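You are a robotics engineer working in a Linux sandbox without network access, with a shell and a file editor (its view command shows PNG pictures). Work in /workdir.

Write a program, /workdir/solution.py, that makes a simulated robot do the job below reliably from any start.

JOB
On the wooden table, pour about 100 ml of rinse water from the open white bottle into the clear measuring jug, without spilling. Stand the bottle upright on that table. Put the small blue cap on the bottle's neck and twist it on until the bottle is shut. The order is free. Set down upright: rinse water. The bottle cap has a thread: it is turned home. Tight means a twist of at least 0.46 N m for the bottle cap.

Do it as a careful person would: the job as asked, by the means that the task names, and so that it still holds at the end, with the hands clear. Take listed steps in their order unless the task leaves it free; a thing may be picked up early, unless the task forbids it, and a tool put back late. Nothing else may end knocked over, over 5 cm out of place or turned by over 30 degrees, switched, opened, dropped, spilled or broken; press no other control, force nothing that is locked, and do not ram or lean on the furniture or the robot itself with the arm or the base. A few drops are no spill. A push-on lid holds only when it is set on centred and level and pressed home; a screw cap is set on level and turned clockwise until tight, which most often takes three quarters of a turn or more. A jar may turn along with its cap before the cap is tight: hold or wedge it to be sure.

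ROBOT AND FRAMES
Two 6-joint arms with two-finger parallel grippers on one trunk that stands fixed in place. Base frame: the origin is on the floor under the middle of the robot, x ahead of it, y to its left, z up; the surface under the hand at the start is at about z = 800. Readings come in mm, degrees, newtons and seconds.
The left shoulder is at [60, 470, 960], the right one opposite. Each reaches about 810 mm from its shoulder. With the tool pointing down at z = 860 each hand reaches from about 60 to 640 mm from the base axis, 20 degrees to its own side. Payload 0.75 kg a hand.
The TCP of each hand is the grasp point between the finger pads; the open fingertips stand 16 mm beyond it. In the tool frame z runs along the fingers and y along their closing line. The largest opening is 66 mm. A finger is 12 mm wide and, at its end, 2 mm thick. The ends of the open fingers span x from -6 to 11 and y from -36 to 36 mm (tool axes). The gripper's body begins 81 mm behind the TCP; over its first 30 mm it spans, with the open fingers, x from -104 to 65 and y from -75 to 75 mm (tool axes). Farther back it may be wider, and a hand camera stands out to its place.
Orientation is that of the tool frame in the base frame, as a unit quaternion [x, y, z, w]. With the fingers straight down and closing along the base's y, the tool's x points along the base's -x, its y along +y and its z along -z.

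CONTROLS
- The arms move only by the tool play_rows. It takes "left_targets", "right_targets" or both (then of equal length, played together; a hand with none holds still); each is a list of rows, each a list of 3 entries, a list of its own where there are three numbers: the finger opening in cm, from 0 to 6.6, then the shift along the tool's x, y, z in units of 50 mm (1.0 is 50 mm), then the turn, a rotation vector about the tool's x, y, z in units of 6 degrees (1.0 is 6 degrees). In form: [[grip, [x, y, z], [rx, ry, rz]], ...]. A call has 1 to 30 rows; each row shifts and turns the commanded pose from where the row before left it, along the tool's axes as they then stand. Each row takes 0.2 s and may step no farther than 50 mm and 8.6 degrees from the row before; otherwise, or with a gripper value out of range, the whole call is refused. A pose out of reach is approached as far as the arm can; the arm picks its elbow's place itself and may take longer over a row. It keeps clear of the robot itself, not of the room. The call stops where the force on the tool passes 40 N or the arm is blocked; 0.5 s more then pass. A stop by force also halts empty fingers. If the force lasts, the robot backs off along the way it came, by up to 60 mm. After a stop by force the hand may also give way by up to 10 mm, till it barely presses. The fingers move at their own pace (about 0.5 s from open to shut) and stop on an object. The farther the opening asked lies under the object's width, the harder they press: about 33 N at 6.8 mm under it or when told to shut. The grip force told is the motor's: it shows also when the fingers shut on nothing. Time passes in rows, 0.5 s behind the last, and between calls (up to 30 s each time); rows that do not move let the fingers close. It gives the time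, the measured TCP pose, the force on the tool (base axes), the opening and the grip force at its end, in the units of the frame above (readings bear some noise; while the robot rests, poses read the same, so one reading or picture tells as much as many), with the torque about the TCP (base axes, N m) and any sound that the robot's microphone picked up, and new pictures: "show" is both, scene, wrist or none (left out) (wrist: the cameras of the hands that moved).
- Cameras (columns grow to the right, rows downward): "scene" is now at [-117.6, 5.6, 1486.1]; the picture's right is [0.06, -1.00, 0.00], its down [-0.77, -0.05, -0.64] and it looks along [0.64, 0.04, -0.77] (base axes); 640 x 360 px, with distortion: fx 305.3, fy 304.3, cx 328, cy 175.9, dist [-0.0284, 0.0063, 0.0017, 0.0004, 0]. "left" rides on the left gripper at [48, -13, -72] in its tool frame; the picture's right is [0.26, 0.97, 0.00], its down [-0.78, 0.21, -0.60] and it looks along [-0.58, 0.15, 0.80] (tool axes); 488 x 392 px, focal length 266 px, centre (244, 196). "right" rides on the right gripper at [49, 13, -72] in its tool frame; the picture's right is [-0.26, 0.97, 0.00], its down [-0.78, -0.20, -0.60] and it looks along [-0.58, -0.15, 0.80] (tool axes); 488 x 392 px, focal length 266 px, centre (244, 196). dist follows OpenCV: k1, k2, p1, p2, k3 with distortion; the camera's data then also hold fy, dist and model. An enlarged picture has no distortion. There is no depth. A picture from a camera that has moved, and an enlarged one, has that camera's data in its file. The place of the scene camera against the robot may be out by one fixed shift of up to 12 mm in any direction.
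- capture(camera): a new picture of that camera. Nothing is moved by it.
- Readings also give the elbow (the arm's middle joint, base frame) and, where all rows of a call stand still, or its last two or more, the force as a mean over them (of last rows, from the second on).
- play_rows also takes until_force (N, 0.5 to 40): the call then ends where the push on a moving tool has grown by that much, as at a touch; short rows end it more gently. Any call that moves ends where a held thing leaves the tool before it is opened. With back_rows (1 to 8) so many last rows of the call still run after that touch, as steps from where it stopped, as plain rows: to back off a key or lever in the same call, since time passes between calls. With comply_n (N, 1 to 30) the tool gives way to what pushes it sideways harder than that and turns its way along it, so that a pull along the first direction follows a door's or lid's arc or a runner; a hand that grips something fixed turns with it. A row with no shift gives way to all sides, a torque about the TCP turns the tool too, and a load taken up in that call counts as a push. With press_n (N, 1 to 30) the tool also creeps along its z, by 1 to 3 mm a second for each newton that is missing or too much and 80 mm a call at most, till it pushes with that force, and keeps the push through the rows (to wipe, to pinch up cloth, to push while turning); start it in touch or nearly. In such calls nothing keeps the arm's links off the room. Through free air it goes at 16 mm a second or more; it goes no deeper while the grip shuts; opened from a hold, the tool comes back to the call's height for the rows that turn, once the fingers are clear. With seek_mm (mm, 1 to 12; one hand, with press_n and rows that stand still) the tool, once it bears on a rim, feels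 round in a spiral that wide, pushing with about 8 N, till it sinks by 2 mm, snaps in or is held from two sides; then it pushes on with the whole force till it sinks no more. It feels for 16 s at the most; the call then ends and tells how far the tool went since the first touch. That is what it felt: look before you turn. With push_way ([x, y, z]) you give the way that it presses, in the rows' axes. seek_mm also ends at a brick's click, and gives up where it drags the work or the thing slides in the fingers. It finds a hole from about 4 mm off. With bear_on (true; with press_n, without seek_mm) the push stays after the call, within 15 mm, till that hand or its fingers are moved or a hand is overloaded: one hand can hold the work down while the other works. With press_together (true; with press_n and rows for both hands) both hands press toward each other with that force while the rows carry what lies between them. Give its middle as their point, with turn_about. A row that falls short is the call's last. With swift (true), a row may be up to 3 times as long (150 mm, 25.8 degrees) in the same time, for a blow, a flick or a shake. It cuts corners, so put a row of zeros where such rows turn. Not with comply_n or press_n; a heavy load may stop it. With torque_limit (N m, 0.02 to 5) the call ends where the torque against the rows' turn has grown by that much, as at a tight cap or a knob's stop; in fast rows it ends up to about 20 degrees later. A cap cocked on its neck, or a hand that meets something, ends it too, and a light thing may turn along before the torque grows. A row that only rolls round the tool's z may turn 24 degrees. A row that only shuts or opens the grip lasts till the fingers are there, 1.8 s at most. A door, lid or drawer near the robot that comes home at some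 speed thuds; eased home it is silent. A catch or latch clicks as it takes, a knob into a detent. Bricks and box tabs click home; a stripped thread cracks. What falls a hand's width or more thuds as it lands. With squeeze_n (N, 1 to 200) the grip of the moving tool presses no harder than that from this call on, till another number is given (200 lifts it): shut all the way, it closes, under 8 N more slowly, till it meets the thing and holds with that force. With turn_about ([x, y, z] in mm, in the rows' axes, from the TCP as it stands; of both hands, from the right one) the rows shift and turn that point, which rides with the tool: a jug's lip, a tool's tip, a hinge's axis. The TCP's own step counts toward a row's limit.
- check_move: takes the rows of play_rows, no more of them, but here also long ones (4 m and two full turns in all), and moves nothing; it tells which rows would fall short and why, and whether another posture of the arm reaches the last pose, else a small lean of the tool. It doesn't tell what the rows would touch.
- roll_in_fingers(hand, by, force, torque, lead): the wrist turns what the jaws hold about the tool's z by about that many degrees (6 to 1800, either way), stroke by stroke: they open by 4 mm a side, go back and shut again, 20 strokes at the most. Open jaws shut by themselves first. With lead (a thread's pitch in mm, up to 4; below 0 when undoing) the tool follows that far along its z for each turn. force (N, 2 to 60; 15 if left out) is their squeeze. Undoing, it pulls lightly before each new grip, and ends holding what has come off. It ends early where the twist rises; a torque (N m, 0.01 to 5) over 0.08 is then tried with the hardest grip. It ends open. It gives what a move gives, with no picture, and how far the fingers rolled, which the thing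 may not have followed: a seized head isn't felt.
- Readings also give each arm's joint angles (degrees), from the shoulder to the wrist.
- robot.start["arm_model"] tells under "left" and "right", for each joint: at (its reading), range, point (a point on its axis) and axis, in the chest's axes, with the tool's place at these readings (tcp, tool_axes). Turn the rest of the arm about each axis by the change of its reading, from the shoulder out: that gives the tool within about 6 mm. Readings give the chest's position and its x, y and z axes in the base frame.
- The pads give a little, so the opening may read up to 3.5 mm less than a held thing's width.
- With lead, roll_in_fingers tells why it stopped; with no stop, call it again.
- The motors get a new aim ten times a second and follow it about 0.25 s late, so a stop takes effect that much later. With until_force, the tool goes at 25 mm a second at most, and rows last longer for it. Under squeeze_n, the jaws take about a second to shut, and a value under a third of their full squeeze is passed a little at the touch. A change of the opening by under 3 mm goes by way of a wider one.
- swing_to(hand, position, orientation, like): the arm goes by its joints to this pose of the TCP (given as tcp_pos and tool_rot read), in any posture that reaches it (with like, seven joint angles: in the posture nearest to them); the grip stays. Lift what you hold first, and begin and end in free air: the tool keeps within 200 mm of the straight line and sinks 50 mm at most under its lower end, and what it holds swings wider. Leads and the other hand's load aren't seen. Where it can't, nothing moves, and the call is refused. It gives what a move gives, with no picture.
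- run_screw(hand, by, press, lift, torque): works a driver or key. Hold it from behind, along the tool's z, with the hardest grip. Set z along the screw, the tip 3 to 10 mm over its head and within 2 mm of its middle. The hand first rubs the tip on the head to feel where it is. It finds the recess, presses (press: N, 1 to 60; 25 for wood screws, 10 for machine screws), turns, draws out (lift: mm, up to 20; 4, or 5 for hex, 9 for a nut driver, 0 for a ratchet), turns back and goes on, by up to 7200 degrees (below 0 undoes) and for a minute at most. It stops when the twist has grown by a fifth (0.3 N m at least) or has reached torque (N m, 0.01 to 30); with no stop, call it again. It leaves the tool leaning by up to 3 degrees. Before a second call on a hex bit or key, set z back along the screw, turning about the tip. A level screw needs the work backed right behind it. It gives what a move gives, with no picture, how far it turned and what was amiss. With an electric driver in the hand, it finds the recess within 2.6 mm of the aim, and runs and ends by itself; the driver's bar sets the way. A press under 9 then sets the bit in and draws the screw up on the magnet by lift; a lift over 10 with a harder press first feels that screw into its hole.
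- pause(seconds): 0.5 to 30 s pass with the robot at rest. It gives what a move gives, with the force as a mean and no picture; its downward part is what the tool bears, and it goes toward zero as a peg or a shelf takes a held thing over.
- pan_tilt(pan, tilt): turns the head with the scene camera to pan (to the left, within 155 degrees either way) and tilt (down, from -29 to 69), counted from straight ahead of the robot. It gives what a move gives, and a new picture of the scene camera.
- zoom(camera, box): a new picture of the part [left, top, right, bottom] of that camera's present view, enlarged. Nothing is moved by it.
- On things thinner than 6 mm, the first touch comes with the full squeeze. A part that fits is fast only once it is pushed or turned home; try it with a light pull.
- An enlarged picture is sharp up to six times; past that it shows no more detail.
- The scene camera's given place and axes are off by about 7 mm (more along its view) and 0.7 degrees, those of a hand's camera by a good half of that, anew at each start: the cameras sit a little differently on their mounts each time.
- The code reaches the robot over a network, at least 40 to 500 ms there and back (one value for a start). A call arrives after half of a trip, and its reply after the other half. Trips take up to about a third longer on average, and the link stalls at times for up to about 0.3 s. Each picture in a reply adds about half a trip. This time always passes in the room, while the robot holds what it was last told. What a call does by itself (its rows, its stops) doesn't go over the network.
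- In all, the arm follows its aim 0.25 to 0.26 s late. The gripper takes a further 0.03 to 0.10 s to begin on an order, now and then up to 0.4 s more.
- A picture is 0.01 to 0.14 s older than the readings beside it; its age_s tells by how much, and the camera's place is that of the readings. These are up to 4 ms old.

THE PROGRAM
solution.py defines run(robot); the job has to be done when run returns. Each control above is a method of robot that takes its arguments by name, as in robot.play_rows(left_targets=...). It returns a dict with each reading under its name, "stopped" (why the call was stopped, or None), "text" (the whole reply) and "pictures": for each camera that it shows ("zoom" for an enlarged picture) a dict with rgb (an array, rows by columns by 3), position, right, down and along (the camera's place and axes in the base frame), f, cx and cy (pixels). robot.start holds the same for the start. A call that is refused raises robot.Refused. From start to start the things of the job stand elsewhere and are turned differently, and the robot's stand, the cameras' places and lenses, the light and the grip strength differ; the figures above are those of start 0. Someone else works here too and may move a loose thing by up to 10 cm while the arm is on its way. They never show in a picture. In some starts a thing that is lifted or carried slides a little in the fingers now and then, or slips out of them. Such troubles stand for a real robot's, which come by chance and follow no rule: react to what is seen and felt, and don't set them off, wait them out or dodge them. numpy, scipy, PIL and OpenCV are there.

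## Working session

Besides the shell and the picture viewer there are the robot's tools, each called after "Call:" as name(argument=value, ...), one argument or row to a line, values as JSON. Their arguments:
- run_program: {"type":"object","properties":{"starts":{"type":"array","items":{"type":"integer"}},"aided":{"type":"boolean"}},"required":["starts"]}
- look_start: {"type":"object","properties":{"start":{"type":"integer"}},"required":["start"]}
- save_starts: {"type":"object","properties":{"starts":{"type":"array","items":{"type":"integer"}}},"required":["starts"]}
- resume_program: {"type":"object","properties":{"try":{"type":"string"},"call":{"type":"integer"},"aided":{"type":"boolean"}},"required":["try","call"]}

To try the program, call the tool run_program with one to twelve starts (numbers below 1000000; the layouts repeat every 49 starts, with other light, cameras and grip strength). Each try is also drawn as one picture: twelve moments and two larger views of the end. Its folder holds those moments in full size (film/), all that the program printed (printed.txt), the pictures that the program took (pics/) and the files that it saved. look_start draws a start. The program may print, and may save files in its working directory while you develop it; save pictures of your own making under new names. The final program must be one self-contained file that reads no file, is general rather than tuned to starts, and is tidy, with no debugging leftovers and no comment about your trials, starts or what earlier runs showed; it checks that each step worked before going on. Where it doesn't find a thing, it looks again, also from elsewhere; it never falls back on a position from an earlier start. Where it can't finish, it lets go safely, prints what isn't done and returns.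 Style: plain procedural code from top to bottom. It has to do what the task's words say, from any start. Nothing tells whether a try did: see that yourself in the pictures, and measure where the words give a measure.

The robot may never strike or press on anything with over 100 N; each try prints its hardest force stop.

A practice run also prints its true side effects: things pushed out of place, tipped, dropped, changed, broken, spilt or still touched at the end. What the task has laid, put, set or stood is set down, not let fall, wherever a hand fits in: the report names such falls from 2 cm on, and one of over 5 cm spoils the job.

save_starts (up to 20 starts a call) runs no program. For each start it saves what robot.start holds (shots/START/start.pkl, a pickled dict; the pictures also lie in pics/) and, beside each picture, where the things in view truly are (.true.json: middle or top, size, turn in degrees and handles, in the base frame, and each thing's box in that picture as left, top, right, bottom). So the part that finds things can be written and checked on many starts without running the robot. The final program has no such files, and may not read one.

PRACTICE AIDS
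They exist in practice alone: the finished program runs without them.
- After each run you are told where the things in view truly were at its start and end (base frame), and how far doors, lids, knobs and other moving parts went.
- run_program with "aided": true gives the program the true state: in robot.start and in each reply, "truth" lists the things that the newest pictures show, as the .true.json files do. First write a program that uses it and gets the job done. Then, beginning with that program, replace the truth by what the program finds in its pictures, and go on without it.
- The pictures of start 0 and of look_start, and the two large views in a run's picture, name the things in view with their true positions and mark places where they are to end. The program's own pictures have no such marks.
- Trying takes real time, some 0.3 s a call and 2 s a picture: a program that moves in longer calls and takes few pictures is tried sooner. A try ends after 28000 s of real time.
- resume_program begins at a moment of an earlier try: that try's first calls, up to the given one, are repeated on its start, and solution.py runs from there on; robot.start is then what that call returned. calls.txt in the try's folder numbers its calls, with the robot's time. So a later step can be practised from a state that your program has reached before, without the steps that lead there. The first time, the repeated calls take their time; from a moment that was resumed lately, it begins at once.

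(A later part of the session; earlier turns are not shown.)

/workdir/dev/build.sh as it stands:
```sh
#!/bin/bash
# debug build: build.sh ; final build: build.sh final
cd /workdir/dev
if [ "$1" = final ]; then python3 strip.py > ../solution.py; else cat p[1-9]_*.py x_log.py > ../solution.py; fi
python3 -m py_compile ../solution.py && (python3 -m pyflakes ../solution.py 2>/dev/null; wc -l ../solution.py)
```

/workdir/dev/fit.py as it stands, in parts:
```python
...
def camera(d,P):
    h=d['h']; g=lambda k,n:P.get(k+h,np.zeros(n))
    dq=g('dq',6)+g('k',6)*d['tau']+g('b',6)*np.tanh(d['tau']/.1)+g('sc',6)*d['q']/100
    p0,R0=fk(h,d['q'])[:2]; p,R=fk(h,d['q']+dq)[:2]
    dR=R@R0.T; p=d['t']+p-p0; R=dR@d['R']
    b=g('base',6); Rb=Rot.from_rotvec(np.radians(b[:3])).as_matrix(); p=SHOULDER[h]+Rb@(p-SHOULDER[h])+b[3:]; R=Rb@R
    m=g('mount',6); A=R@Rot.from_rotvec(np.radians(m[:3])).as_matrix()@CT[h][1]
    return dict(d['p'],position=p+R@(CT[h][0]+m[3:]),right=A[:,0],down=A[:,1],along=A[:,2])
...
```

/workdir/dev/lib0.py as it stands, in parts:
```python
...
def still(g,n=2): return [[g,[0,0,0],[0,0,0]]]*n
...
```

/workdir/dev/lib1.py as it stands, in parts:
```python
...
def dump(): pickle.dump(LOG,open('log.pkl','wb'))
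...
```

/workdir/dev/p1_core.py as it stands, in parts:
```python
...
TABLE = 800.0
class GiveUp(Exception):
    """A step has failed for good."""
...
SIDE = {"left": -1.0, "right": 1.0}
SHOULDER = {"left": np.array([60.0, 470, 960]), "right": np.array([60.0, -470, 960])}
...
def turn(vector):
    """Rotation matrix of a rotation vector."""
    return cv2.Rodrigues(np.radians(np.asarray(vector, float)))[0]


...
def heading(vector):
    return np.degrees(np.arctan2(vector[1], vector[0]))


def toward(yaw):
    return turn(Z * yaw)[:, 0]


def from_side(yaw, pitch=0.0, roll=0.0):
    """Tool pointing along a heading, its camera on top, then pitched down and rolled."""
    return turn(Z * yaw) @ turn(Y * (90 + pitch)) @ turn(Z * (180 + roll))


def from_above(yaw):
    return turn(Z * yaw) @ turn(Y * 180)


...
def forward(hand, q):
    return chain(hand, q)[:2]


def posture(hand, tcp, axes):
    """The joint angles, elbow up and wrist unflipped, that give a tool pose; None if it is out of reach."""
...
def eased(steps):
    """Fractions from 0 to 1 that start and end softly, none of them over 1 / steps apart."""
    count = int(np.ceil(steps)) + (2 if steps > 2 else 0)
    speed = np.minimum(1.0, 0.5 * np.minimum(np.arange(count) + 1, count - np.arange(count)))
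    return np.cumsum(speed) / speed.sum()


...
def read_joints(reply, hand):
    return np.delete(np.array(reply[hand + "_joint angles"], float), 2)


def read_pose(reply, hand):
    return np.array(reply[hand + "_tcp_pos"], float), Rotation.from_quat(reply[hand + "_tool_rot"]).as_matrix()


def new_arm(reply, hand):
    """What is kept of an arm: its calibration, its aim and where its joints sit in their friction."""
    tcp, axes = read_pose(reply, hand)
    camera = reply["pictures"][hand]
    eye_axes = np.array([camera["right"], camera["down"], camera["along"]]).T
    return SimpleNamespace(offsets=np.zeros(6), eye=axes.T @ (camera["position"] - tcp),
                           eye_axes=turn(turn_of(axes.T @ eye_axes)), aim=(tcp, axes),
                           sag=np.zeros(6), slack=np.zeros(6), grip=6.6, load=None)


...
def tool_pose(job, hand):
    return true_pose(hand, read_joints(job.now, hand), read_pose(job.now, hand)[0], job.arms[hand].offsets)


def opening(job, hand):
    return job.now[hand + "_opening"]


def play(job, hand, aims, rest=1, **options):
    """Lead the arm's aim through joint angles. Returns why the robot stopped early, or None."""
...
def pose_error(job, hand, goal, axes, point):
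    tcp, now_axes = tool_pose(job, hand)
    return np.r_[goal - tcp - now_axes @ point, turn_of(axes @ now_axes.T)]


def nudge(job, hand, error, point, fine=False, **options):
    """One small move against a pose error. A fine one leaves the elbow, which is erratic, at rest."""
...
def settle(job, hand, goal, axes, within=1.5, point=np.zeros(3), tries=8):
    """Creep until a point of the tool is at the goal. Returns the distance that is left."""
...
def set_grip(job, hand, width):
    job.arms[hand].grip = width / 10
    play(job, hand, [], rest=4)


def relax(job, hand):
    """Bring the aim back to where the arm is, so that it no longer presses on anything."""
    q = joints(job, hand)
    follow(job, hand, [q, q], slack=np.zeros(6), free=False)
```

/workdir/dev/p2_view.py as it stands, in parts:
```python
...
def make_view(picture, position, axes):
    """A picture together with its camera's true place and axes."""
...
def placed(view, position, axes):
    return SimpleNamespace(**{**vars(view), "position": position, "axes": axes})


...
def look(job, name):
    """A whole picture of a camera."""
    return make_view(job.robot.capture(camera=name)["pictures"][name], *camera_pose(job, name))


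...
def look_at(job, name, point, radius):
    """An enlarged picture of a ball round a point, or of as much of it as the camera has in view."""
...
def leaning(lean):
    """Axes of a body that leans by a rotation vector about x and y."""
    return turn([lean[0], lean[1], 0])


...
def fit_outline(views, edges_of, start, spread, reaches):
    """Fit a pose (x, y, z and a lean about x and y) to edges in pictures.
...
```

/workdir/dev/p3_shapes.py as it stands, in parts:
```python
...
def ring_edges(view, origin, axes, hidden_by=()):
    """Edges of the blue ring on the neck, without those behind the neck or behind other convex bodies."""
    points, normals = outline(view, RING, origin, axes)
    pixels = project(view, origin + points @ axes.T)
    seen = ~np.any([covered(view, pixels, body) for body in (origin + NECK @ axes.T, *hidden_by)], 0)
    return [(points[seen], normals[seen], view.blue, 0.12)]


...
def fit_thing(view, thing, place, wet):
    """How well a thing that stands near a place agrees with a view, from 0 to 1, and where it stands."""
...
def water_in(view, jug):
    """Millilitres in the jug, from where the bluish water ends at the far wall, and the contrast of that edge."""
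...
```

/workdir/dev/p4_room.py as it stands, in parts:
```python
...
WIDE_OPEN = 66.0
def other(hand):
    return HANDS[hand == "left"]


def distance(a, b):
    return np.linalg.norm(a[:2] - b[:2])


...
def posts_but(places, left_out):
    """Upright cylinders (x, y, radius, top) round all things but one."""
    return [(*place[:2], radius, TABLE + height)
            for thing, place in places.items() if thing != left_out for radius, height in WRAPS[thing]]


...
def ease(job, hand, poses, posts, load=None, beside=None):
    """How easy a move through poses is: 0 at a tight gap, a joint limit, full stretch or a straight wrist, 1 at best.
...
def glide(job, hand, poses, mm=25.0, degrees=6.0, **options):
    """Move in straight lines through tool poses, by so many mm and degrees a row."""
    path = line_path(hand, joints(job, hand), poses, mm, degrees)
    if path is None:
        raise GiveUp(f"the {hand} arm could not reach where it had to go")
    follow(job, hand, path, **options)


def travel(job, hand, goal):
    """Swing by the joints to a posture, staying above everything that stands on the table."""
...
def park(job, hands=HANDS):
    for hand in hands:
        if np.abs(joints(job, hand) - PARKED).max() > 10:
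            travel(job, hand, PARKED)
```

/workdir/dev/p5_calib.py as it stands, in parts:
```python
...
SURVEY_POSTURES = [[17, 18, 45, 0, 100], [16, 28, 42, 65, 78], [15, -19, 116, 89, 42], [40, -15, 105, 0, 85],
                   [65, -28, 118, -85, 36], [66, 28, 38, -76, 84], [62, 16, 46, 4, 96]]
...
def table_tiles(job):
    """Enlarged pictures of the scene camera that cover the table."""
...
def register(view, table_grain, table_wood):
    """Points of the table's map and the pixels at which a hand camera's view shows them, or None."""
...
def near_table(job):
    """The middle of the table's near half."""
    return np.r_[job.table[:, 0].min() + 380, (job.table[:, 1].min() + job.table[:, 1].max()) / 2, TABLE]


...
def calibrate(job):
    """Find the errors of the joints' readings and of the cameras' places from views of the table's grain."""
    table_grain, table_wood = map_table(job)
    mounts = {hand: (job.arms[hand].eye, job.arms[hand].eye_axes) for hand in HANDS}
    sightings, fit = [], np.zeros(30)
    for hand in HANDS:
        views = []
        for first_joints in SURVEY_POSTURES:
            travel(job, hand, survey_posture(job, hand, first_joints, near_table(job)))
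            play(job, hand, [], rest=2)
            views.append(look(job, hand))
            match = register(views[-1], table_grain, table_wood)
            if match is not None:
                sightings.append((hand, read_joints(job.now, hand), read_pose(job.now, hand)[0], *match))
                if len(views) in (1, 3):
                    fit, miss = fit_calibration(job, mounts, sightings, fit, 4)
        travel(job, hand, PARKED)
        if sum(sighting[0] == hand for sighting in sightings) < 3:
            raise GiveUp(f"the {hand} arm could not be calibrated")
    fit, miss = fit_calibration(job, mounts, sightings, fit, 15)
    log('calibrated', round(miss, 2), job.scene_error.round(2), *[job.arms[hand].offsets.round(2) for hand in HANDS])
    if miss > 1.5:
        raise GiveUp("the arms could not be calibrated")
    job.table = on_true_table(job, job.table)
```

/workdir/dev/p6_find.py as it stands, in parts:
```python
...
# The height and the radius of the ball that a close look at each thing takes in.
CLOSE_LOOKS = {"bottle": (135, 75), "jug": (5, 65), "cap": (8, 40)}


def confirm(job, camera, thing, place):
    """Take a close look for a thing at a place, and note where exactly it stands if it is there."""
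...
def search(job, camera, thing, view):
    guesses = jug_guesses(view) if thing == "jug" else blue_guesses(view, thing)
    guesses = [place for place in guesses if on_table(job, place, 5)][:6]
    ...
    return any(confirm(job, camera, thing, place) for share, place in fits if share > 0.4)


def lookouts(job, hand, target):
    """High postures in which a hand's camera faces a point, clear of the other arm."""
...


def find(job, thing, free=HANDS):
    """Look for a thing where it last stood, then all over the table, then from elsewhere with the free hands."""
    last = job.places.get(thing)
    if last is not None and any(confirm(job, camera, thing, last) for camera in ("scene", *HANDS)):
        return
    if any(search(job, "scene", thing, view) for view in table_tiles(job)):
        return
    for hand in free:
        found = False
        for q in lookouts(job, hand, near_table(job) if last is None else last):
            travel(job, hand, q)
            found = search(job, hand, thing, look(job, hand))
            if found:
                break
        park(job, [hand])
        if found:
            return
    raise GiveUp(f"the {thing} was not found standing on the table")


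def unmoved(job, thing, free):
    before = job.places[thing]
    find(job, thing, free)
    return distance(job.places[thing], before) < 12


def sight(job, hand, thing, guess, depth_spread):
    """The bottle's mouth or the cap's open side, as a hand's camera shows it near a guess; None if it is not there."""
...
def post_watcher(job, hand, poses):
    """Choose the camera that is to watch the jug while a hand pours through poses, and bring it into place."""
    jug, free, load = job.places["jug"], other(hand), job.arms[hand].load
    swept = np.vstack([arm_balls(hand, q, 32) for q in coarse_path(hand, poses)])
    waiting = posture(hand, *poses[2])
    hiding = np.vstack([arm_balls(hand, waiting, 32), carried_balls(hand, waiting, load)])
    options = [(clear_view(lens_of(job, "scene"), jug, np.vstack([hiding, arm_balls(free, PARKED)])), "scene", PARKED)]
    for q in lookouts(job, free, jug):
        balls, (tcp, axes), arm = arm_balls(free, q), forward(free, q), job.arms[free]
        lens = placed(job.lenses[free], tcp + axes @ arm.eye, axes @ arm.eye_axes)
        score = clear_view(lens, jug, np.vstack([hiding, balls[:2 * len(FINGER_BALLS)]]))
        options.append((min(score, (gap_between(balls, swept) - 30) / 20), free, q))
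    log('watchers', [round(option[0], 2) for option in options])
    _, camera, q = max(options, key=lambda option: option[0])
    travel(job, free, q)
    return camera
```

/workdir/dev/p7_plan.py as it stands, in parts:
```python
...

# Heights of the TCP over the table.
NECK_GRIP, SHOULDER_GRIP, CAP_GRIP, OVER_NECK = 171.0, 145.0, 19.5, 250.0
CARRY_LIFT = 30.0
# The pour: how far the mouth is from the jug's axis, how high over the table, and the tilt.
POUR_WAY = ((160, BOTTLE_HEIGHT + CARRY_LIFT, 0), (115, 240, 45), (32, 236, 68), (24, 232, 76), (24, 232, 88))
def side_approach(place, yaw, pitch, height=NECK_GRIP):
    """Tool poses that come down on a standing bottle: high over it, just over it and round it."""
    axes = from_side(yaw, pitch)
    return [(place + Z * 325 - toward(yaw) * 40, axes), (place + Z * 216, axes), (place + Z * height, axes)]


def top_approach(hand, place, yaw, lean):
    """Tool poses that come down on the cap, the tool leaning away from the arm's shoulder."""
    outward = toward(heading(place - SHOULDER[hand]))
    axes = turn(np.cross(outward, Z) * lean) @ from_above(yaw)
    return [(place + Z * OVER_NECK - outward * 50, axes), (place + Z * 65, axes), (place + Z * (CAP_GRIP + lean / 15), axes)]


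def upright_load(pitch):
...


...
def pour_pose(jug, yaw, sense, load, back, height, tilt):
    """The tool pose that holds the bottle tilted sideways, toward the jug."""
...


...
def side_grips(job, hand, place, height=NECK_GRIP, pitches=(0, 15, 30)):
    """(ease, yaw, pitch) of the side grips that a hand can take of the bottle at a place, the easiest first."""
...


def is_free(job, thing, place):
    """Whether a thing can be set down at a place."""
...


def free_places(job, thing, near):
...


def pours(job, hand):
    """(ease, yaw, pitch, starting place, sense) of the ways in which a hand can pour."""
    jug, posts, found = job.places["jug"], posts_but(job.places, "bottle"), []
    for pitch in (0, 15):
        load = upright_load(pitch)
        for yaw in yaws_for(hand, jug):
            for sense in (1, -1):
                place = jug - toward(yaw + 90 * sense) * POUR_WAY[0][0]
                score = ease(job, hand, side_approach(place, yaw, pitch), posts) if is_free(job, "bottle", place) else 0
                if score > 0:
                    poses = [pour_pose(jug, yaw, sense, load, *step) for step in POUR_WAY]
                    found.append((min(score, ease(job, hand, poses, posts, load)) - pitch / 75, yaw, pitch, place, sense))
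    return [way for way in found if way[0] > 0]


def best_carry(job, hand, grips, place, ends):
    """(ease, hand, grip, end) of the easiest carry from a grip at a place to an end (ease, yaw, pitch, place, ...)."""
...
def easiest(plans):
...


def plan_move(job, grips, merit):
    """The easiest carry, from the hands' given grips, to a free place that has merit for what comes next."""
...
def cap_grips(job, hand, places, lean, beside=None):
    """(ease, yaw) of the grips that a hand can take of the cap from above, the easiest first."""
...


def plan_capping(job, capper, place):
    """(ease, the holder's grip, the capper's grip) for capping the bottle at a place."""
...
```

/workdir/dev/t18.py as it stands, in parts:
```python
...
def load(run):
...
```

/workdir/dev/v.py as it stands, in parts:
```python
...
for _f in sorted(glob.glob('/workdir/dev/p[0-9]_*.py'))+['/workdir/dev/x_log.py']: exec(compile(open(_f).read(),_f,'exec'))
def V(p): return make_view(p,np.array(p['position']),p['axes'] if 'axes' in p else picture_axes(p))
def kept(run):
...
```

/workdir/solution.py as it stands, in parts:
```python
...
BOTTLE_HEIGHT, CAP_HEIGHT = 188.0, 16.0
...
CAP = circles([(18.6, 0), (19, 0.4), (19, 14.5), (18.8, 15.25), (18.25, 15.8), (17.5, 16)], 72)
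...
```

```bash
cd /workdir/dev; python3 - <<'EOF'
import re
def sub(f,a,b,n=1):
    s=open(f).read(); assert s.count(a)>=1,(f,a); open(f,'w').write(s.replace(a,b) if n==0 else s.replace(a,b,n))
sub('p1_core.py','''    """What is kept of an arm: its calibration, its aim and where its joints sit in their friction."""''','''    """What is kept of an arm: its calibration, its aim, where its joints sit in their friction and what it holds.

    `bottle` is a held bottle's mouth and axes, and `cap` a held cap's open side, both in the tool frame.
    """''')
sub('p1_core.py','grip=6.6, load=None)','grip=6.6, bottle=None, cap=None)')
sub('p5_calib.py','''        views = []
        for first_joints in SURVEY_POSTURES:
''','''        for count, first_joints in enumerate(SURVEY_POSTURES, 1):
''')
sub('p5_calib.py','''            views.append(look(job, hand))
            match = register(views[-1], table_grain, table_wood)
''','''            match = register(look(job, hand), table_grain, table_wood)
''')
sub('p5_calib.py','if len(views) in (1, 3):','if count in (1, 3):')
sub('p6_find.py','''def find(job, thing, free=HANDS):
    """Look for a thing where it last stood, then all over the table, then from elsewhere with the free hands."""
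    last = job.places.get(thing)
    if last is not None and any(confirm(job, camera, thing, last) for camera in ("scene", *HANDS)):
        return
    if any(search(job, "scene", thing, view) for view in table_tiles(job)):
        return
    for hand in free:
        found = False
        for q in lookouts(job, hand, near_table(job) if last is None else last):
            travel(job, hand, q)
            found = search(job, hand, thing, look(job, hand))
            if found:
                break
        park(job, [hand])
        if found:
            return
    raise GiveUp(f"the {thing} was not found standing on the table")


def unmoved(job, thing, free):
    before = job.places[thing]
    find(job, thing, free)
    return distance(job.places[thing], before) < 12
''','''def locate(job, thing):
    """Without moving, look for a thing where it last stood and then all over the table. Returns whether it shows."""
    last = job.places.get(thing)
    return (last is not None and any(confirm(job, camera, thing, last) for camera in ("scene", *HANDS))
            or any(search(job, "scene", thing, view) for view in table_tiles(job)))


def look_around(job, hand, thing):
    """Look for a thing from several sides with a hand's camera. Returns whether it shows."""
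    found = False
    for q in lookouts(job, hand, job.places.get(thing, near_table(job))):
        travel(job, hand, q)
        found = search(job, hand, thing, look(job, hand))
        if found:
            break
    park(job, [hand])
    return found


def find(job, *things):
    """Get the empty hands out of the way, and find where things stand."""
    park(job)
    for thing in things:
        if not (locate(job, thing) or any(look_around(job, hand, thing) for hand in HANDS)):
            raise GiveUp(f"the {thing} was not found standing on the table")


def has_moved(job, thing):
    """Whether a thing shows at another place than where it last stood."""
    before = job.places[thing]
    return locate(job, thing) and distance(job.places[thing], before) > MOVED
''')
sub('p6_find.py','''"cap": (8, 40)}
''','''"cap": (8, 40)}
MOVED = 12.0
''')
sub('p6_find.py','job.arms[hand].load','job.arms[hand].bottle')
sub('p7_plan.py','''    jug, posts, found = job.places["jug"], posts_but(job.places, "bottle"), []''','''    jug, posts, found = job.places["jug"], posts_but(job.places, "bottle"), []''')
sub('p7_plan.py','''found.append((min(score, ease(job, hand, poses, posts, load)) - pitch / 75, yaw, pitch, place, sense))''','''found.append((min(score, ease(job, hand, poses, [])) - pitch / 75, yaw, pitch, place, sense))''')
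sub('p7_plan.py','''# The pour: how far the mouth is from the jug's axis, how high over the table, and the tilt.''','''# A way to pour that clears the jug: how far the mouth is from its axis, how high over the table, and the tilt.''')
sub('p7_plan.py','outward * 50, axes)','outward * 80, axes)')
EOF
cat > p8_pour.py <<'EOF'


# ---------------------------------------------------------------- handling the bottle

def rise_clear(job, hand):
    """Open the hand, and lift it above everything on the table."""
    job.arms[hand].bottle = job.arms[hand].cap = None
    set_grip(job, hand, WIDE_OPEN)
    tcp, axes = tool_pose(job, hand)
    if axes[2, 2] < -0.8:
        clear = tcp + Z * 40
        high = np.r_[tcp[:2], max(TABLE + OVER_NECK, clear[2])] - toward(heading(tcp - SHOULDER[hand])) * 80
    else:
        clear = np.r_[tcp[:2], max(TABLE + OVER_MOUTH, tcp[2])]
        high = np.r_[tcp[:2], TABLE + HIGH] - toward(heading(axes[:, 2])) * 40
    glide(job, hand, [(clear, axes)], mm=12, free=False)
    glide(job, hand, [(high, axes)])


def close_on_bottle(job, hand, yaw, pitch, height):
    """Come down on the bottle, watching it, and grip it at a height. False if things are not as planned."""
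    axes = from_side(yaw, pitch)
    travel(job, hand, posture(hand, *side_approach(job.places["bottle"], yaw, pitch)[0]))
    if has_moved(job, "jug"):
        return False
    mouth = sight(job, hand, "bottle", job.places["bottle"] + Z * BOTTLE_HEIGHT, 0.5)
    if mouth is None:
        return False
    for level, within in ((OVER_MOUTH, 3.0), (NECK_GRIP, 1.5)):
        goal = mouth + Z * (level - BOTTLE_HEIGHT)
        glide(job, hand, [(goal, axes)], mm=15)
        settle(job, hand, goal, axes, within)
        mouth = sight(job, hand, "bottle", mouth, 2.0)
        if mouth is None:
            rise_clear(job, hand)
            return False
    job.places["bottle"] = np.r_[mouth[:2], TABLE]
    for level in (NECK_GRIP + height) / 2, height:
        settle(job, hand, mouth + Z * (level - BOTTLE_HEIGHT), axes, 1.2, tries=5)
    set_grip(job, hand, 0)
    log('gripped', hand, opening(job, hand), job.now[hand + '_grasp_force'], job.now['clock'])
    narrowest, widest = (28.5, 32.5) if height == NECK_GRIP else (48, 64)
    if not narrowest < opening(job, hand) < widest:
        rise_clear(job, hand)
        return False
    return True


def slide_in_fingers(job, hand, pitch):
    """Note where the bottle now sits in the hand. Returns how far it has slid down, infinite if it is gone."""
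    arm = job.arms[hand]
    mouth, axes = arm.bottle
    tcp, tool_axes = tool_pose(job, hand)
    view = look_at(job, hand, tcp + tool_axes @ (mouth - axes[:, 2] * 18), 42)
    view = placed(view, axes.T @ (arm.eye - mouth), axes.T @ arm.eye_axes)
    pose, share = fit_outline([view], held_ring_edges, np.zeros(5), [0.7, 1.5, 10, 0.5, 0.5], (12, 4, 1.5, 0.7))
    keep('held', hand, view, pose, share)
    if share > 0.4:
        arm.bottle = mouth + axes @ pose[:3], axes
    slide = (upright_load(pitch)[0] - arm.bottle[0]) @ axes[:, 2]
    log('  in hand', hand, round(share, 2), pose.round(1), 'slide', round(slide, 1), 'opening', opening(job, hand), job.now['clock'])
    return slide if opening(job, hand) > 20 else np.inf


def held_at(job, hand, place, yaw, lift):
    """The tool pose that holds the bottle upright, so far above a place on the table."""
    mouth, axes = job.arms[hand].bottle
    tool_axes = turn(Z * yaw) @ axes.T
    return place + Z * (BOTTLE_HEIGHT + lift) - tool_axes @ mouth, tool_axes


def set_down(job, hand):
    """Lower the upright bottle until the table bears it, and let go."""
    place, yaw = job.places["bottle"], heading(tool_pose(job, hand)[1][:, 2])
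    if opening(job, hand) > 20:
        glide(job, hand, [held_at(job, hand, place, yaw, 10)], mm=8)
        settle(job, hand, *held_at(job, hand, place, yaw, 8), 3.0, tries=3)
        for depth in (6, 11, 16, 21):
            glide(job, hand, [held_at(job, hand, place, yaw, -depth)], mm=4, free=False)
            above = tool_pose(job, hand)[0][2] - held_at(job, hand, place, yaw, 0)[0][2]
            log('  down', depth, round(above, 1))
            if above + depth > 8 and above < 5:
                break
    rise_clear(job, hand)


def carry(job, hand, grip, end):
    """Pick the bottle up by its neck and carry it low over the table. False if it is not held at the end."""
    _, yaw, pitch = grip
    if not close_on_bottle(job, hand, yaw, pitch, NECK_GRIP):
        return False
    if has_moved(job, "jug"):
        rise_clear(job, hand)
        return False
    start, job.arms[hand].bottle = job.places["bottle"], upright_load(pitch)
    slide_in_fingers(job, hand, pitch)
    for _ in range(3):
        glide(job, hand, [held_at(job, hand, start, yaw, CARRY_LIFT)], mm=8)
        log('  lift', (tool_pose(job, hand)[0] - held_at(job, hand, start, yaw, 0)[0]).round(1))
        if tool_pose(job, hand)[0][2] > held_at(job, hand, start, yaw, CARRY_LIFT - 7)[0][2]:
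            break
    return carry_on(job, hand, grip, end)


def carry_on(job, hand, grip, end):
    """Carry the held bottle in stages to an end of a plan. False if it has slipped and is no longer held."""
    start, (_, yaw, pitch) = job.places["bottle"], grip
    stages = int(distance(start, end[3]) / 130) + 1
    for stage in range(stages + 1):
        place = job.places["bottle"] = start + (end[3] - start) * stage / stages
        if stage:
            pose = held_at(job, hand, place, yaw + (end[1] - yaw) * stage / stages, CARRY_LIFT)
            glide(job, hand, [pose], mm=18, degrees=5)
        slide = slide_in_fingers(job, hand, pitch)
        if slide == np.inf or slide > 8 and is_free(job, "bottle", place):
            set_down(job, hand)
            return False
    return True


def move_bottle(job, merit):
    """Stand the bottle at a place that has more merit than where it is."""
    grips = {hand: side_grips(job, hand, job.places["bottle"]) for hand in HANDS}
    score, hand, grip, end = plan_move(job, {hand: grips[hand] for hand in HANDS if grips[hand]}, merit)
    log('move', score, hand, grip, end)
    if score <= 0:
        raise GiveUp("no hand can bring the bottle to where it is needed")
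    if carry(job, hand, grip, end):
        set_down(job, hand)


# ---------------------------------------------------------------- pouring

WANTED_ML = 100.0
FIRST_TILT, SHOT_SECONDS = 79.5, 3.0
# A shot yields so much more for each further degree of tilt; the water that stays lies a degree lower for each so much.
SHOT_ML_PER_DEGREE, HELD_ML_PER_DEGREE = 12.0, 19.0


def measure_shot(job, camera):
    """Note what the jug holds after the last shot, once the water is still. False if the camera does not show it."""
    readings = []
    for _ in range(6):
        job.now = job.robot.pause(seconds=1.5)
        jug = job.places["jug"]
        view = look_at(job, camera, jug + Z * 10, 65)
        share, place = fit_thing(view, "jug", jug, True)
        ml, contrast = water_in(view, place)
        log('  level', camera, round(share, 2), place.round(1), round(ml, 1), round(contrast, 3), job.now['clock'])
        keep('level', camera, view, jug, place, share, ml)
        if share >= GOOD_FIT:
            readings.append(ml)
        if len(readings) > 1 and abs(readings[-1] - readings[-2]) < 3:
            break
    if readings:
        job.shots[-1].ml = np.mean(readings[-2:])
    log('SHOT', job.shots)
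    return bool(readings)


def next_tilt(shots):
    """The tilt for the next shot, from what the last one yielded."""
    if not shots:
        return FIRST_TILT
    last = max(shots[-1].ml - (shots[-2].ml if len(shots) > 1 else 0), 0)
    wanted = min(WANTED_ML - shots[-1].ml, 50)
    return min(shots[-1].tilt + last / HELD_ML_PER_DEGREE + (wanted - last) / SHOT_ML_PER_DEGREE, POUR_WAY[-1][2])


def enough_poured(job):
    return bool(job.shots) and (job.shots[-1].ml or 0) > 0.92 * WANTED_ML


def pour_shots(job, hand, end, tolerated_slide):
    """Tilt the held bottle in short shots until the jug holds enough, or until the grip or the jug has shifted."""
    _, yaw, pitch, _, sense = end
    jug, arm = job.places["jug"], job.arms[hand]

    def poses(*steps):
        return [pour_pose(jug, yaw, sense, arm.bottle, *step) for step in steps]

    def ready():
        return (slide_in_fingers(job, hand, pitch) < tolerated_slide
                and locate(job, "jug") and distance(job.places["jug"], jug) < MOVED)

    upright, halfway, waiting, pouring, _ = POUR_WAY
    watcher = post_watcher(job, hand, poses(*POUR_WAY))
    if not ready():
        return
    glide(job, hand, poses(halfway, waiting), mm=15, degrees=4)
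    settle(job, hand, *poses(waiting)[0], 2.5, tries=3)
    while not enough_poured(job) and len(job.shots) < 8 and ready():
        job.shots.append(SimpleNamespace(tilt=next_tilt(job.shots), ml=None))
        glide(job, hand, poses((*pouring[:2], job.shots[-1].tilt)), mm=4, degrees=2)
        log('  tilted', round(job.shots[-1].tilt, 2), np.degrees(np.arccos((tool_pose(job, hand)[1] @ arm.bottle[1])[2, 2])).round(2), (tool_pose(job, hand)[0] + tool_pose(job, hand)[1] @ arm.bottle[0] - jug).round(1), job.now['clock'])
        job.now = job.robot.pause(seconds=SHOT_SECONDS)
        glide(job, hand, poses(waiting), mm=8, degrees=4)
        if not measure_shot(job, watcher):
            break
    glide(job, hand, poses(halfway, upright), mm=15, degrees=5)


def pour_water(job):
    """Pour the water and stand the bottle down again, if possible where it can be capped."""
    for attempt in range(12):
        find(job, "bottle", "jug")
        if job.shots and job.shots[-1].ml is None and not measure_shot(job, "scene"):
            raise GiveUp("the water in the jug could not be measured")
        if enough_poured(job):
            return
        ways = {hand: pours(job, hand) for hand in HANDS}

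        def plan_from(place):
            return easiest(best_carry(job, hand, side_grips(job, hand, place) if ways[hand] else [], place, ways[hand])
                           for hand in HANDS)

        score, hand, grip, end = plan_from(job.places["bottle"])
        log('pour plan', score, hand, grip, end, job.now['clock'])
        if score <= 0.1:
            move_bottle(job, lambda place: plan_from(place)[0])
        elif carry(job, hand, grip, end):
            pour_shots(job, hand, end, 3.0 + attempt / 2)
            park(job, [other(hand)])
            if enough_poured(job):
                return stand_for_capping(job, hand, end)
            set_down(job, hand)
    raise GiveUp("the bottle could not be brought over the jug")
EOF
cat > p9_cap.py <<'EOF'


# ---------------------------------------------------------------- capping

# How far below the rim the cap's open side is at least once the cap is seated.
SEATED = 8.0
# Twists in N m: the one to stop at, and the least that counts as tight with the friction of the wrist in it.
FIRM_TWIST, LEAST_TWIST = 0.78, 0.6


def capping_merit(job, place):
    return max(plan_capping(job, capper, place)[0] for capper in HANDS)


def stand_for_capping(job, hand, held):
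    """Set the held bottle down, at a place that suits the capping if the hand can reach one."""
    grip = (1.0, *held[1:3])
    score, _, _, end = plan_move(job, {hand: [grip]}, lambda place: capping_merit(job, place))
    log('stand', score, end)
    if carry_on(job, hand, grip, end if score > 0 else held):
        set_down(job, hand)


def cap_in_fingers(job, hand):
    """Note where the cap sits in the hand. Returns its pose (open side and lean), None if it is gone, and the view."""
    arm = job.arms[hand]
    tcp, axes = tool_pose(job, hand)
    guess = tcp + axes @ arm.cap
    view = look_at(job, hand, guess, 36)
    lean = np.degrees([axes[1, 2], -axes[0, 2]])
    pose, share = max((fit_outline([view], held_cap_edges, np.r_[guess, lean + axes[:2, 1] * pivot], [5, 5, 5, 8, 8],
                                   (5, 2, 0.7, 0.5)) for pivot in (0, -7, 7)), key=lambda fit: fit[1])
    log('  cap in hand', round(share, 2), (axes.T @ (pose[:3] - tcp)).round(1), 'lean', pose[3:].round(1), 'pivot', (axes[:2, :2].T @ (pose[3:] - lean)).round(1), opening(job, hand), job.now['clock'])
    keep('cap', hand, view, pose, share)
    if opening(job, hand) < 30 or share < 0.35:
        return None, view
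    arm.cap = axes.T @ (pose[:3] - tcp)
    return pose, view


def close_on_cap(job, hand, yaw, lean):
    """Come down on the cap, watching it, and grip it. False if it is not where it was, or was missed."""
    planned = job.places["cap"]
    over, (near, axes), (at, _) = top_approach(hand, planned, yaw, lean)
    travel(job, hand, posture(hand, *over))
    cap = sight(job, hand, "cap", planned, 0.5)
    if cap is None or has_moved(job, "jug"):
        return False
    for goal, within in ((near, 2.5), (at + Z * 12, 1.2)):
        glide(job, hand, [(goal + cap - planned, axes)], mm=20)
        settle(job, hand, goal + cap - planned, axes, within, tries=5)
        cap = sight(job, hand, "cap", cap, 2.0)
        if cap is None:
            rise_clear(job, hand)
            return False
    settle(job, hand, at + cap - planned, axes, 1.2)
    set_grip(job, hand, 0)
    log('cap gripped', opening(job, hand), job.now['clock'])
    if not 34 < opening(job, hand) < 39:
        rise_clear(job, hand)
        return False
    tcp, axes = tool_pose(job, hand)
    job.arms[hand].cap, job.places["cap"] = axes.T @ (cap - tcp), np.r_[cap[:2], TABLE]
    return True


def lay_cap(job, hand):
    """Lower the cap to its place on the table, and let go."""
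    axes = tool_pose(job, hand)[1]
    tcp = job.places["cap"] - axes @ job.arms[hand].cap
    if opening(job, hand) > 30:
        glide(job, hand, [(tcp + Z * 12, axes)], mm=15)
        settle(job, hand, tcp + Z * 8, axes, 2.5, tries=3)
        glide(job, hand, [(tcp - Z * 4, axes)], mm=4, free=False)
    rise_clear(job, hand)


def fetch_cap(job):
    """Bring the cap to where a hand can grip it from straight above, if it lies farther off."""
    for _ in range(6):
        start = job.places["cap"]
        if max(cap_grips(job, hand, {"cap": start}, 0)[0][0] for hand in HANDS) > 0.15:
            return
        score, yaw, lean, hand = max((*cap_grips(job, hand, job.places, lean)[0], lean, hand)
                                     for hand in HANDS for lean in (15, 28))
        axes = top_approach(hand, start, yaw, lean)[0][1]
        ways = ([(start + Z * 55, axes), (place + Z * 55, axes)] for place in free_places(job, "cap", start)
                if cap_grips(job, hand, {**job.places, "cap": place}, 0)[0][0] > 0.8)
        way = next((way for way in ways if ease(job, hand, way, posts_but(job.places, "cap")) > 0), None)
        log('fetch', score, yaw, lean, hand, way and way[1][0])
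        if score <= 0 or way is None:
            break
        if close_on_cap(job, hand, yaw, lean):
            glide(job, hand, way, mm=15)
            job.places["cap"] = np.r_[way[1][0][:2], TABLE]
            cap_in_fingers(job, hand)
            lay_cap(job, hand)
        find(job, "bottle", "jug", "cap")
    raise GiveUp("the cap is out of reach")


def cap_over_neck(job, hand, mouth):
    """The bottle's mouth, from the same picture as the held cap's place; None if either is not found."""
    cap, view = cap_in_fingers(job, hand)
    if cap is None:
        return None
    hiding = [cap[:3] + CAP @ leaning(cap[3:]).T]
    pose, share = fit_outline([view], lambda *seen: ring_edges(*seen, hiding), np.r_[mouth, 0, 0], [5, 5, 2, 0.3, 0.3],
                              (6, 2, 0.7, 0.5))
    log('  neck', round(share, 2), pose[:3].round(1), 'cap-neck', (cap[:3] - pose[:3]).round(1))
    return pose[:3] if share > 0.4 else None


def seat_cap(job, hand):
    """Hook the held cap over the neck at a slant, level it and push it down. Returns whether it is seated."""
    arm, mouth = job.arms[hand], job.places["bottle"] + Z * BOTTLE_HEIGHT
    level = from_above(heading(-tool_pose(job, hand)[1][:, 0]))
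    slanted, aside = level @ turn(Y * -8), level[:, 0] * 1.5
    for _ in range(4):
        glide(job, hand, [(mouth + aside + Z * 16 - slanted @ arm.cap, slanted)], mm=10)
        for height, within in ((14, 2.5), (5, 1.0), (5, 1.0)):
            settle(job, hand, mouth + aside + Z * height, slanted, within, arm.cap)
            mouth = cap_over_neck(job, hand, mouth)
            if mouth is None:
                return False
        for shift, axes in ((aside - Z * 4, slanted), (-aside - Z * 5, slanted), (-aside / 2 - Z * 8, level), (-Z * 13, level)):
            nudge(job, hand, pose_error(job, hand, mouth + shift, axes, arm.cap), arm.cap, axes is slanted, free=False)
        cap, _ = cap_in_fingers(job, hand)
        if cap is None:
            return False
        log('seated?', (cap[:3] - mouth).round(1), cap[3:].round(1), job.now['clock'])
        if mouth[2] - cap[2] > SEATED and np.linalg.norm(cap[3:]) < 3.5:
            return True
        glide(job, hand, [(mouth + Z * 16 - level @ arm.cap, level)], mm=5, free=False)
    return False


def twist_of(job, hand):
    """The twist with which the hand turns the cap clockwise, in N m."""
    return -float(job.now[hand + "_ft_torque"] @ read_pose(job.now, hand)[1][:, 2])


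def roll(job, hand, degrees):
    """Roll the tool about its axis, clockwise as seen from behind, leaving the other joints' aims as they are."""
    aim = posture(hand, *job.arms[hand].aim)
    play(job, hand, [aim + np.r_[np.zeros(5), SIDE[hand] * degrees * t] for t in eased(max(abs(degrees) / 8, 1))], rest=2)


def twist_tight(job, hand):
    """Turn the seated cap clockwise, taking new grips as needed. Returns the twist reached and the angle turned."""
    turned, twists = 0.0, [0.0]
    while turned < 900 and max(twists) < FIRM_TWIST:
        if SIDE[hand] * read_joints(job.now, hand)[5] > 155:
            set_grip(job, hand, 50)
            roll(job, hand, -240)
            set_grip(job, hand, 0)
        step = 5.0 if twists[-1] > 0.25 else 12.0
        roll(job, hand, step)
        turned += step
        twists.append(twist_of(job, hand))
        log('  twist', turned, round(twists[-1], 2), job.now[other(hand) + '_ft_torque'], opening(job, hand), opening(job, other(hand)), (tool_pose(job, hand)[0]).round(1), round(tool_pose(job, other(hand))[0][2], 1), job.now.get('sound', ''))
        if len(twists) > 8 and min(twists[-8:]) > 0.3 and max(twists[-4:]) < max(twists[-8:-4]) + 0.02:
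            break
    return max(twists), turned


def cap_is_on(job):
    """Whether a camera shows the cap level and low on the neck of the standing bottle."""
    find(job, "bottle")
    guess = job.places["bottle"] + Z * (BOTTLE_HEIGHT - 11)
    view = look_at(job, "scene", guess, 40)
    pose, share = fit_outline([view], cap_edges, [*guess, 0, 0], [1, 1, 4, 2, 2], (5, 2, 1))
    log('final', round(share, 2), (pose[:3] - guess).round(1), pose[3:].round(1))
    keep('final', view, pose)
    return share > 0.5 and abs(pose[2] - guess[2]) < 5


def bring_cap_to_neck(job, hand, yaw):
    """Pick the cap up and seat it on the neck. If that fails, the cap is left on the table and False is returned."""
    if not close_on_cap(job, hand, yaw, 0):
        return False
    over, near, _ = top_approach(hand, job.places["cap"], yaw, 0)
    glide(job, hand, [near], mm=10)
    if cap_in_fingers(job, hand)[0] is not None and job.arms[hand].cap[2] < CAP_GRIP + 4:
        glide(job, hand, [over], mm=20)
        above = posture(hand, job.places["bottle"] + Z * OVER_NECK, from_above(0))
        wound_back = np.r_[above[:5], job.arms[hand].offsets[5] - 160 * SIDE[hand]]
        travel(job, hand, wound_back)
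        if cap_in_fingers(job, hand)[0] is not None and seat_cap(job, hand):
            return True
        glide(job, hand, [forward(hand, wound_back)], mm=10, free=False)
        travel(job, hand, posture(hand, *over))
        glide(job, hand, [near], mm=20)
    lay_cap(job, hand)
    return False


def shut_bottle(job):
    """Hold the bottle with one hand, and with the other put the cap on and twist it tight."""
    for _ in range(10):
        find(job, "bottle", "jug", "cap")
        fetch_cap(job)
        score, hold, grip, capper = easiest((*plan_capping(job, hand, job.places["bottle"]), hand) for hand in HANDS)
        holder = other(capper)
        log('cap plan', score, hold, grip, capper, job.now['clock'])
        if score <= 0.05:
            move_bottle(job, lambda place: capping_merit(job, place))
        elif close_on_bottle(job, holder, *hold[1:], SHOULDER_GRIP):
            if bring_cap_to_neck(job, capper, grip[1]):
                break
            rise_clear(job, holder)
    else:
        raise GiveUp("the cap could not be put on the neck")
    checkpoint(job, 'seated')
    tcp, axes = tool_pose(job, holder)
    glide(job, holder, [(tcp - Z * 15, axes)], mm=5, free=False)
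    twist, turned = twist_tight(job, capper)
    cap_in_fingers(job, capper)
    log('twisted', twist, turned)
    for hand in (capper, holder):
        relax(job, hand)
        rise_clear(job, hand)
        park(job, [hand])
    if twist < LEAST_TWIST or not cap_is_on(job):
        raise GiveUp("the cap could not be twisted tight")


# ---------------------------------------------------------------- the job

def new_job(robot):
    start = robot.start
    return SimpleNamespace(robot=robot, now=start, scene_error=np.zeros(6), places={}, shots=[],
                           arms={hand: new_arm(start, hand) for hand in HANDS},
                           lenses={name: make_view(picture, None, None) for name, picture in start["pictures"].items()})


def run(robot):
    job = new_job(robot)
    try:
        park(job)
        calibrate(job)
        checkpoint(job, 'calibrated')
        find(job, "bottle", "jug", "cap")
        fetch_cap(job)
        pour_water(job)
        checkpoint(job, 'poured')
        shut_bottle(job)
        print(f"Done: about {job.shots[-1].ml:.0f} ml poured, the bottle stands upright and its cap is tight.")
    except GiveUp as reason:
        print("Not done:", reason)
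EOF
python3 - <<'EOF'
def sub(f,a,b,n=1):
    s=open(f).read(); assert s.count(a)>=1,(f,a); open(f,'w').write(s.replace(a,b) if n==0 else s.replace(a,b,n))
sub('p7_plan.py','NECK_GRIP, SHOULDER_GRIP, CAP_GRIP, OVER_NECK = 171.0, 145.0, 19.5, 250.0','NECK_GRIP, SHOULDER_GRIP, OVER_MOUTH, HIGH = 171.0, 145.0, 216.0, 325.0\nCAP_GRIP, OVER_NECK = 19.5, 250.0')
sub('p7_plan.py','# Heights of the TCP over the table.','# Heights of the TCP over the table, for a hand that comes from the side and for one that points down.')
sub('p7_plan.py','(place + Z * 325 - toward(yaw) * 40, axes), (place + Z * 216, axes)','(place + Z * HIGH - toward(yaw) * 40, axes), (place + Z * OVER_MOUTH, axes)')
EOF
cat > x_log.py <<'EOF'


import pickle, time, traceback
np.set_printoptions(suppress=True, linewidth=220, legacy='1.25')
KEPT=[]; CALLS=[0]
def log(*a): print(*a, flush=True)
def slim(o):
    if isinstance(o,SimpleNamespace) and hasattr(o,'rgb'): return dict(view=1,jpg=cv2.imencode('.png',o.rgb)[1],position=o.position,axes=o.axes,f=o.focal[0],fy=o.focal[1],cx=o.centre[0],cy=o.centre[1],dist=o.dist)
    return o
def keep(*a): KEPT.append(tuple(slim(o) for o in a))
def checkpoint(job,name):
    log('CHECKPOINT',name,'call',CALLS[0],'clock',job.now['clock'],'cpu',round(time.process_time()),'wall',round(time.time()-T0))
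    pickle.dump({k:v for k,v in vars(job).items() if k not in('robot','now')},open(name+'.pkl','wb'))
class Counting:
    def __init__(s,r): s.r=r; s.start=r.start; s.Refused=r.Refused
    def __getattr__(s,n):
        def f(**k):
            CALLS[0]+=1
            r=getattr(s.r,n)(**k)
            if r.get('sound'): log('SOUND',r['sound'],r.get('clock'))
            return r
        return f
def restore(robot,path):
    job=SimpleNamespace(**pickle.load(open(path,'rb'))); job.robot=robot; job.now=robot.start
    return job
T0=time.time()
main=run
def run(robot):
    try: (globals().get('experiment') or main)(Counting(robot))
    except Exception: print(traceback.format_exc())
    print('cpu',round(time.process_time()),'wall',round(time.time()-T0),'calls',CALLS[0])
    pickle.dump(KEPT,open('log.pkl','wb'))
EOF
sed -i "s/^def V(p): return/def V(p):\n    if 'jpg' in p: p['rgb']=cv2.imdecode(p['jpg'],-1)\n    return/" v.py
./build.sh; cat ../runs/029_start5/calls.txt | head -20; ls ../runs/029_start5
```

```text
1599 ../solution.py
1 3.0 s play_rows
2 4.9 s play_rows
3 6.2 s pan_tilt
4 6.8 s zoom
5 7.3 s zoom
6 7.8 s zoom
7 8.2 s zoom
8 12.9 s play_rows
9 13.9 s play_rows
10 14.1 s capture
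11 26.4 s play_rows
12 27.5 s play_rows
13 28.6 s play_rows
14 28.7 s capture
15 34.9 s play_rows
16 36.0 s play_rows
17 36.1 s capture
18 47.0 s play_rows
19 48.1 s play_rows
20 48.3 s capture
calls.txt
film
film.png
log.pkl
pics
printed.txt
solution.py
```

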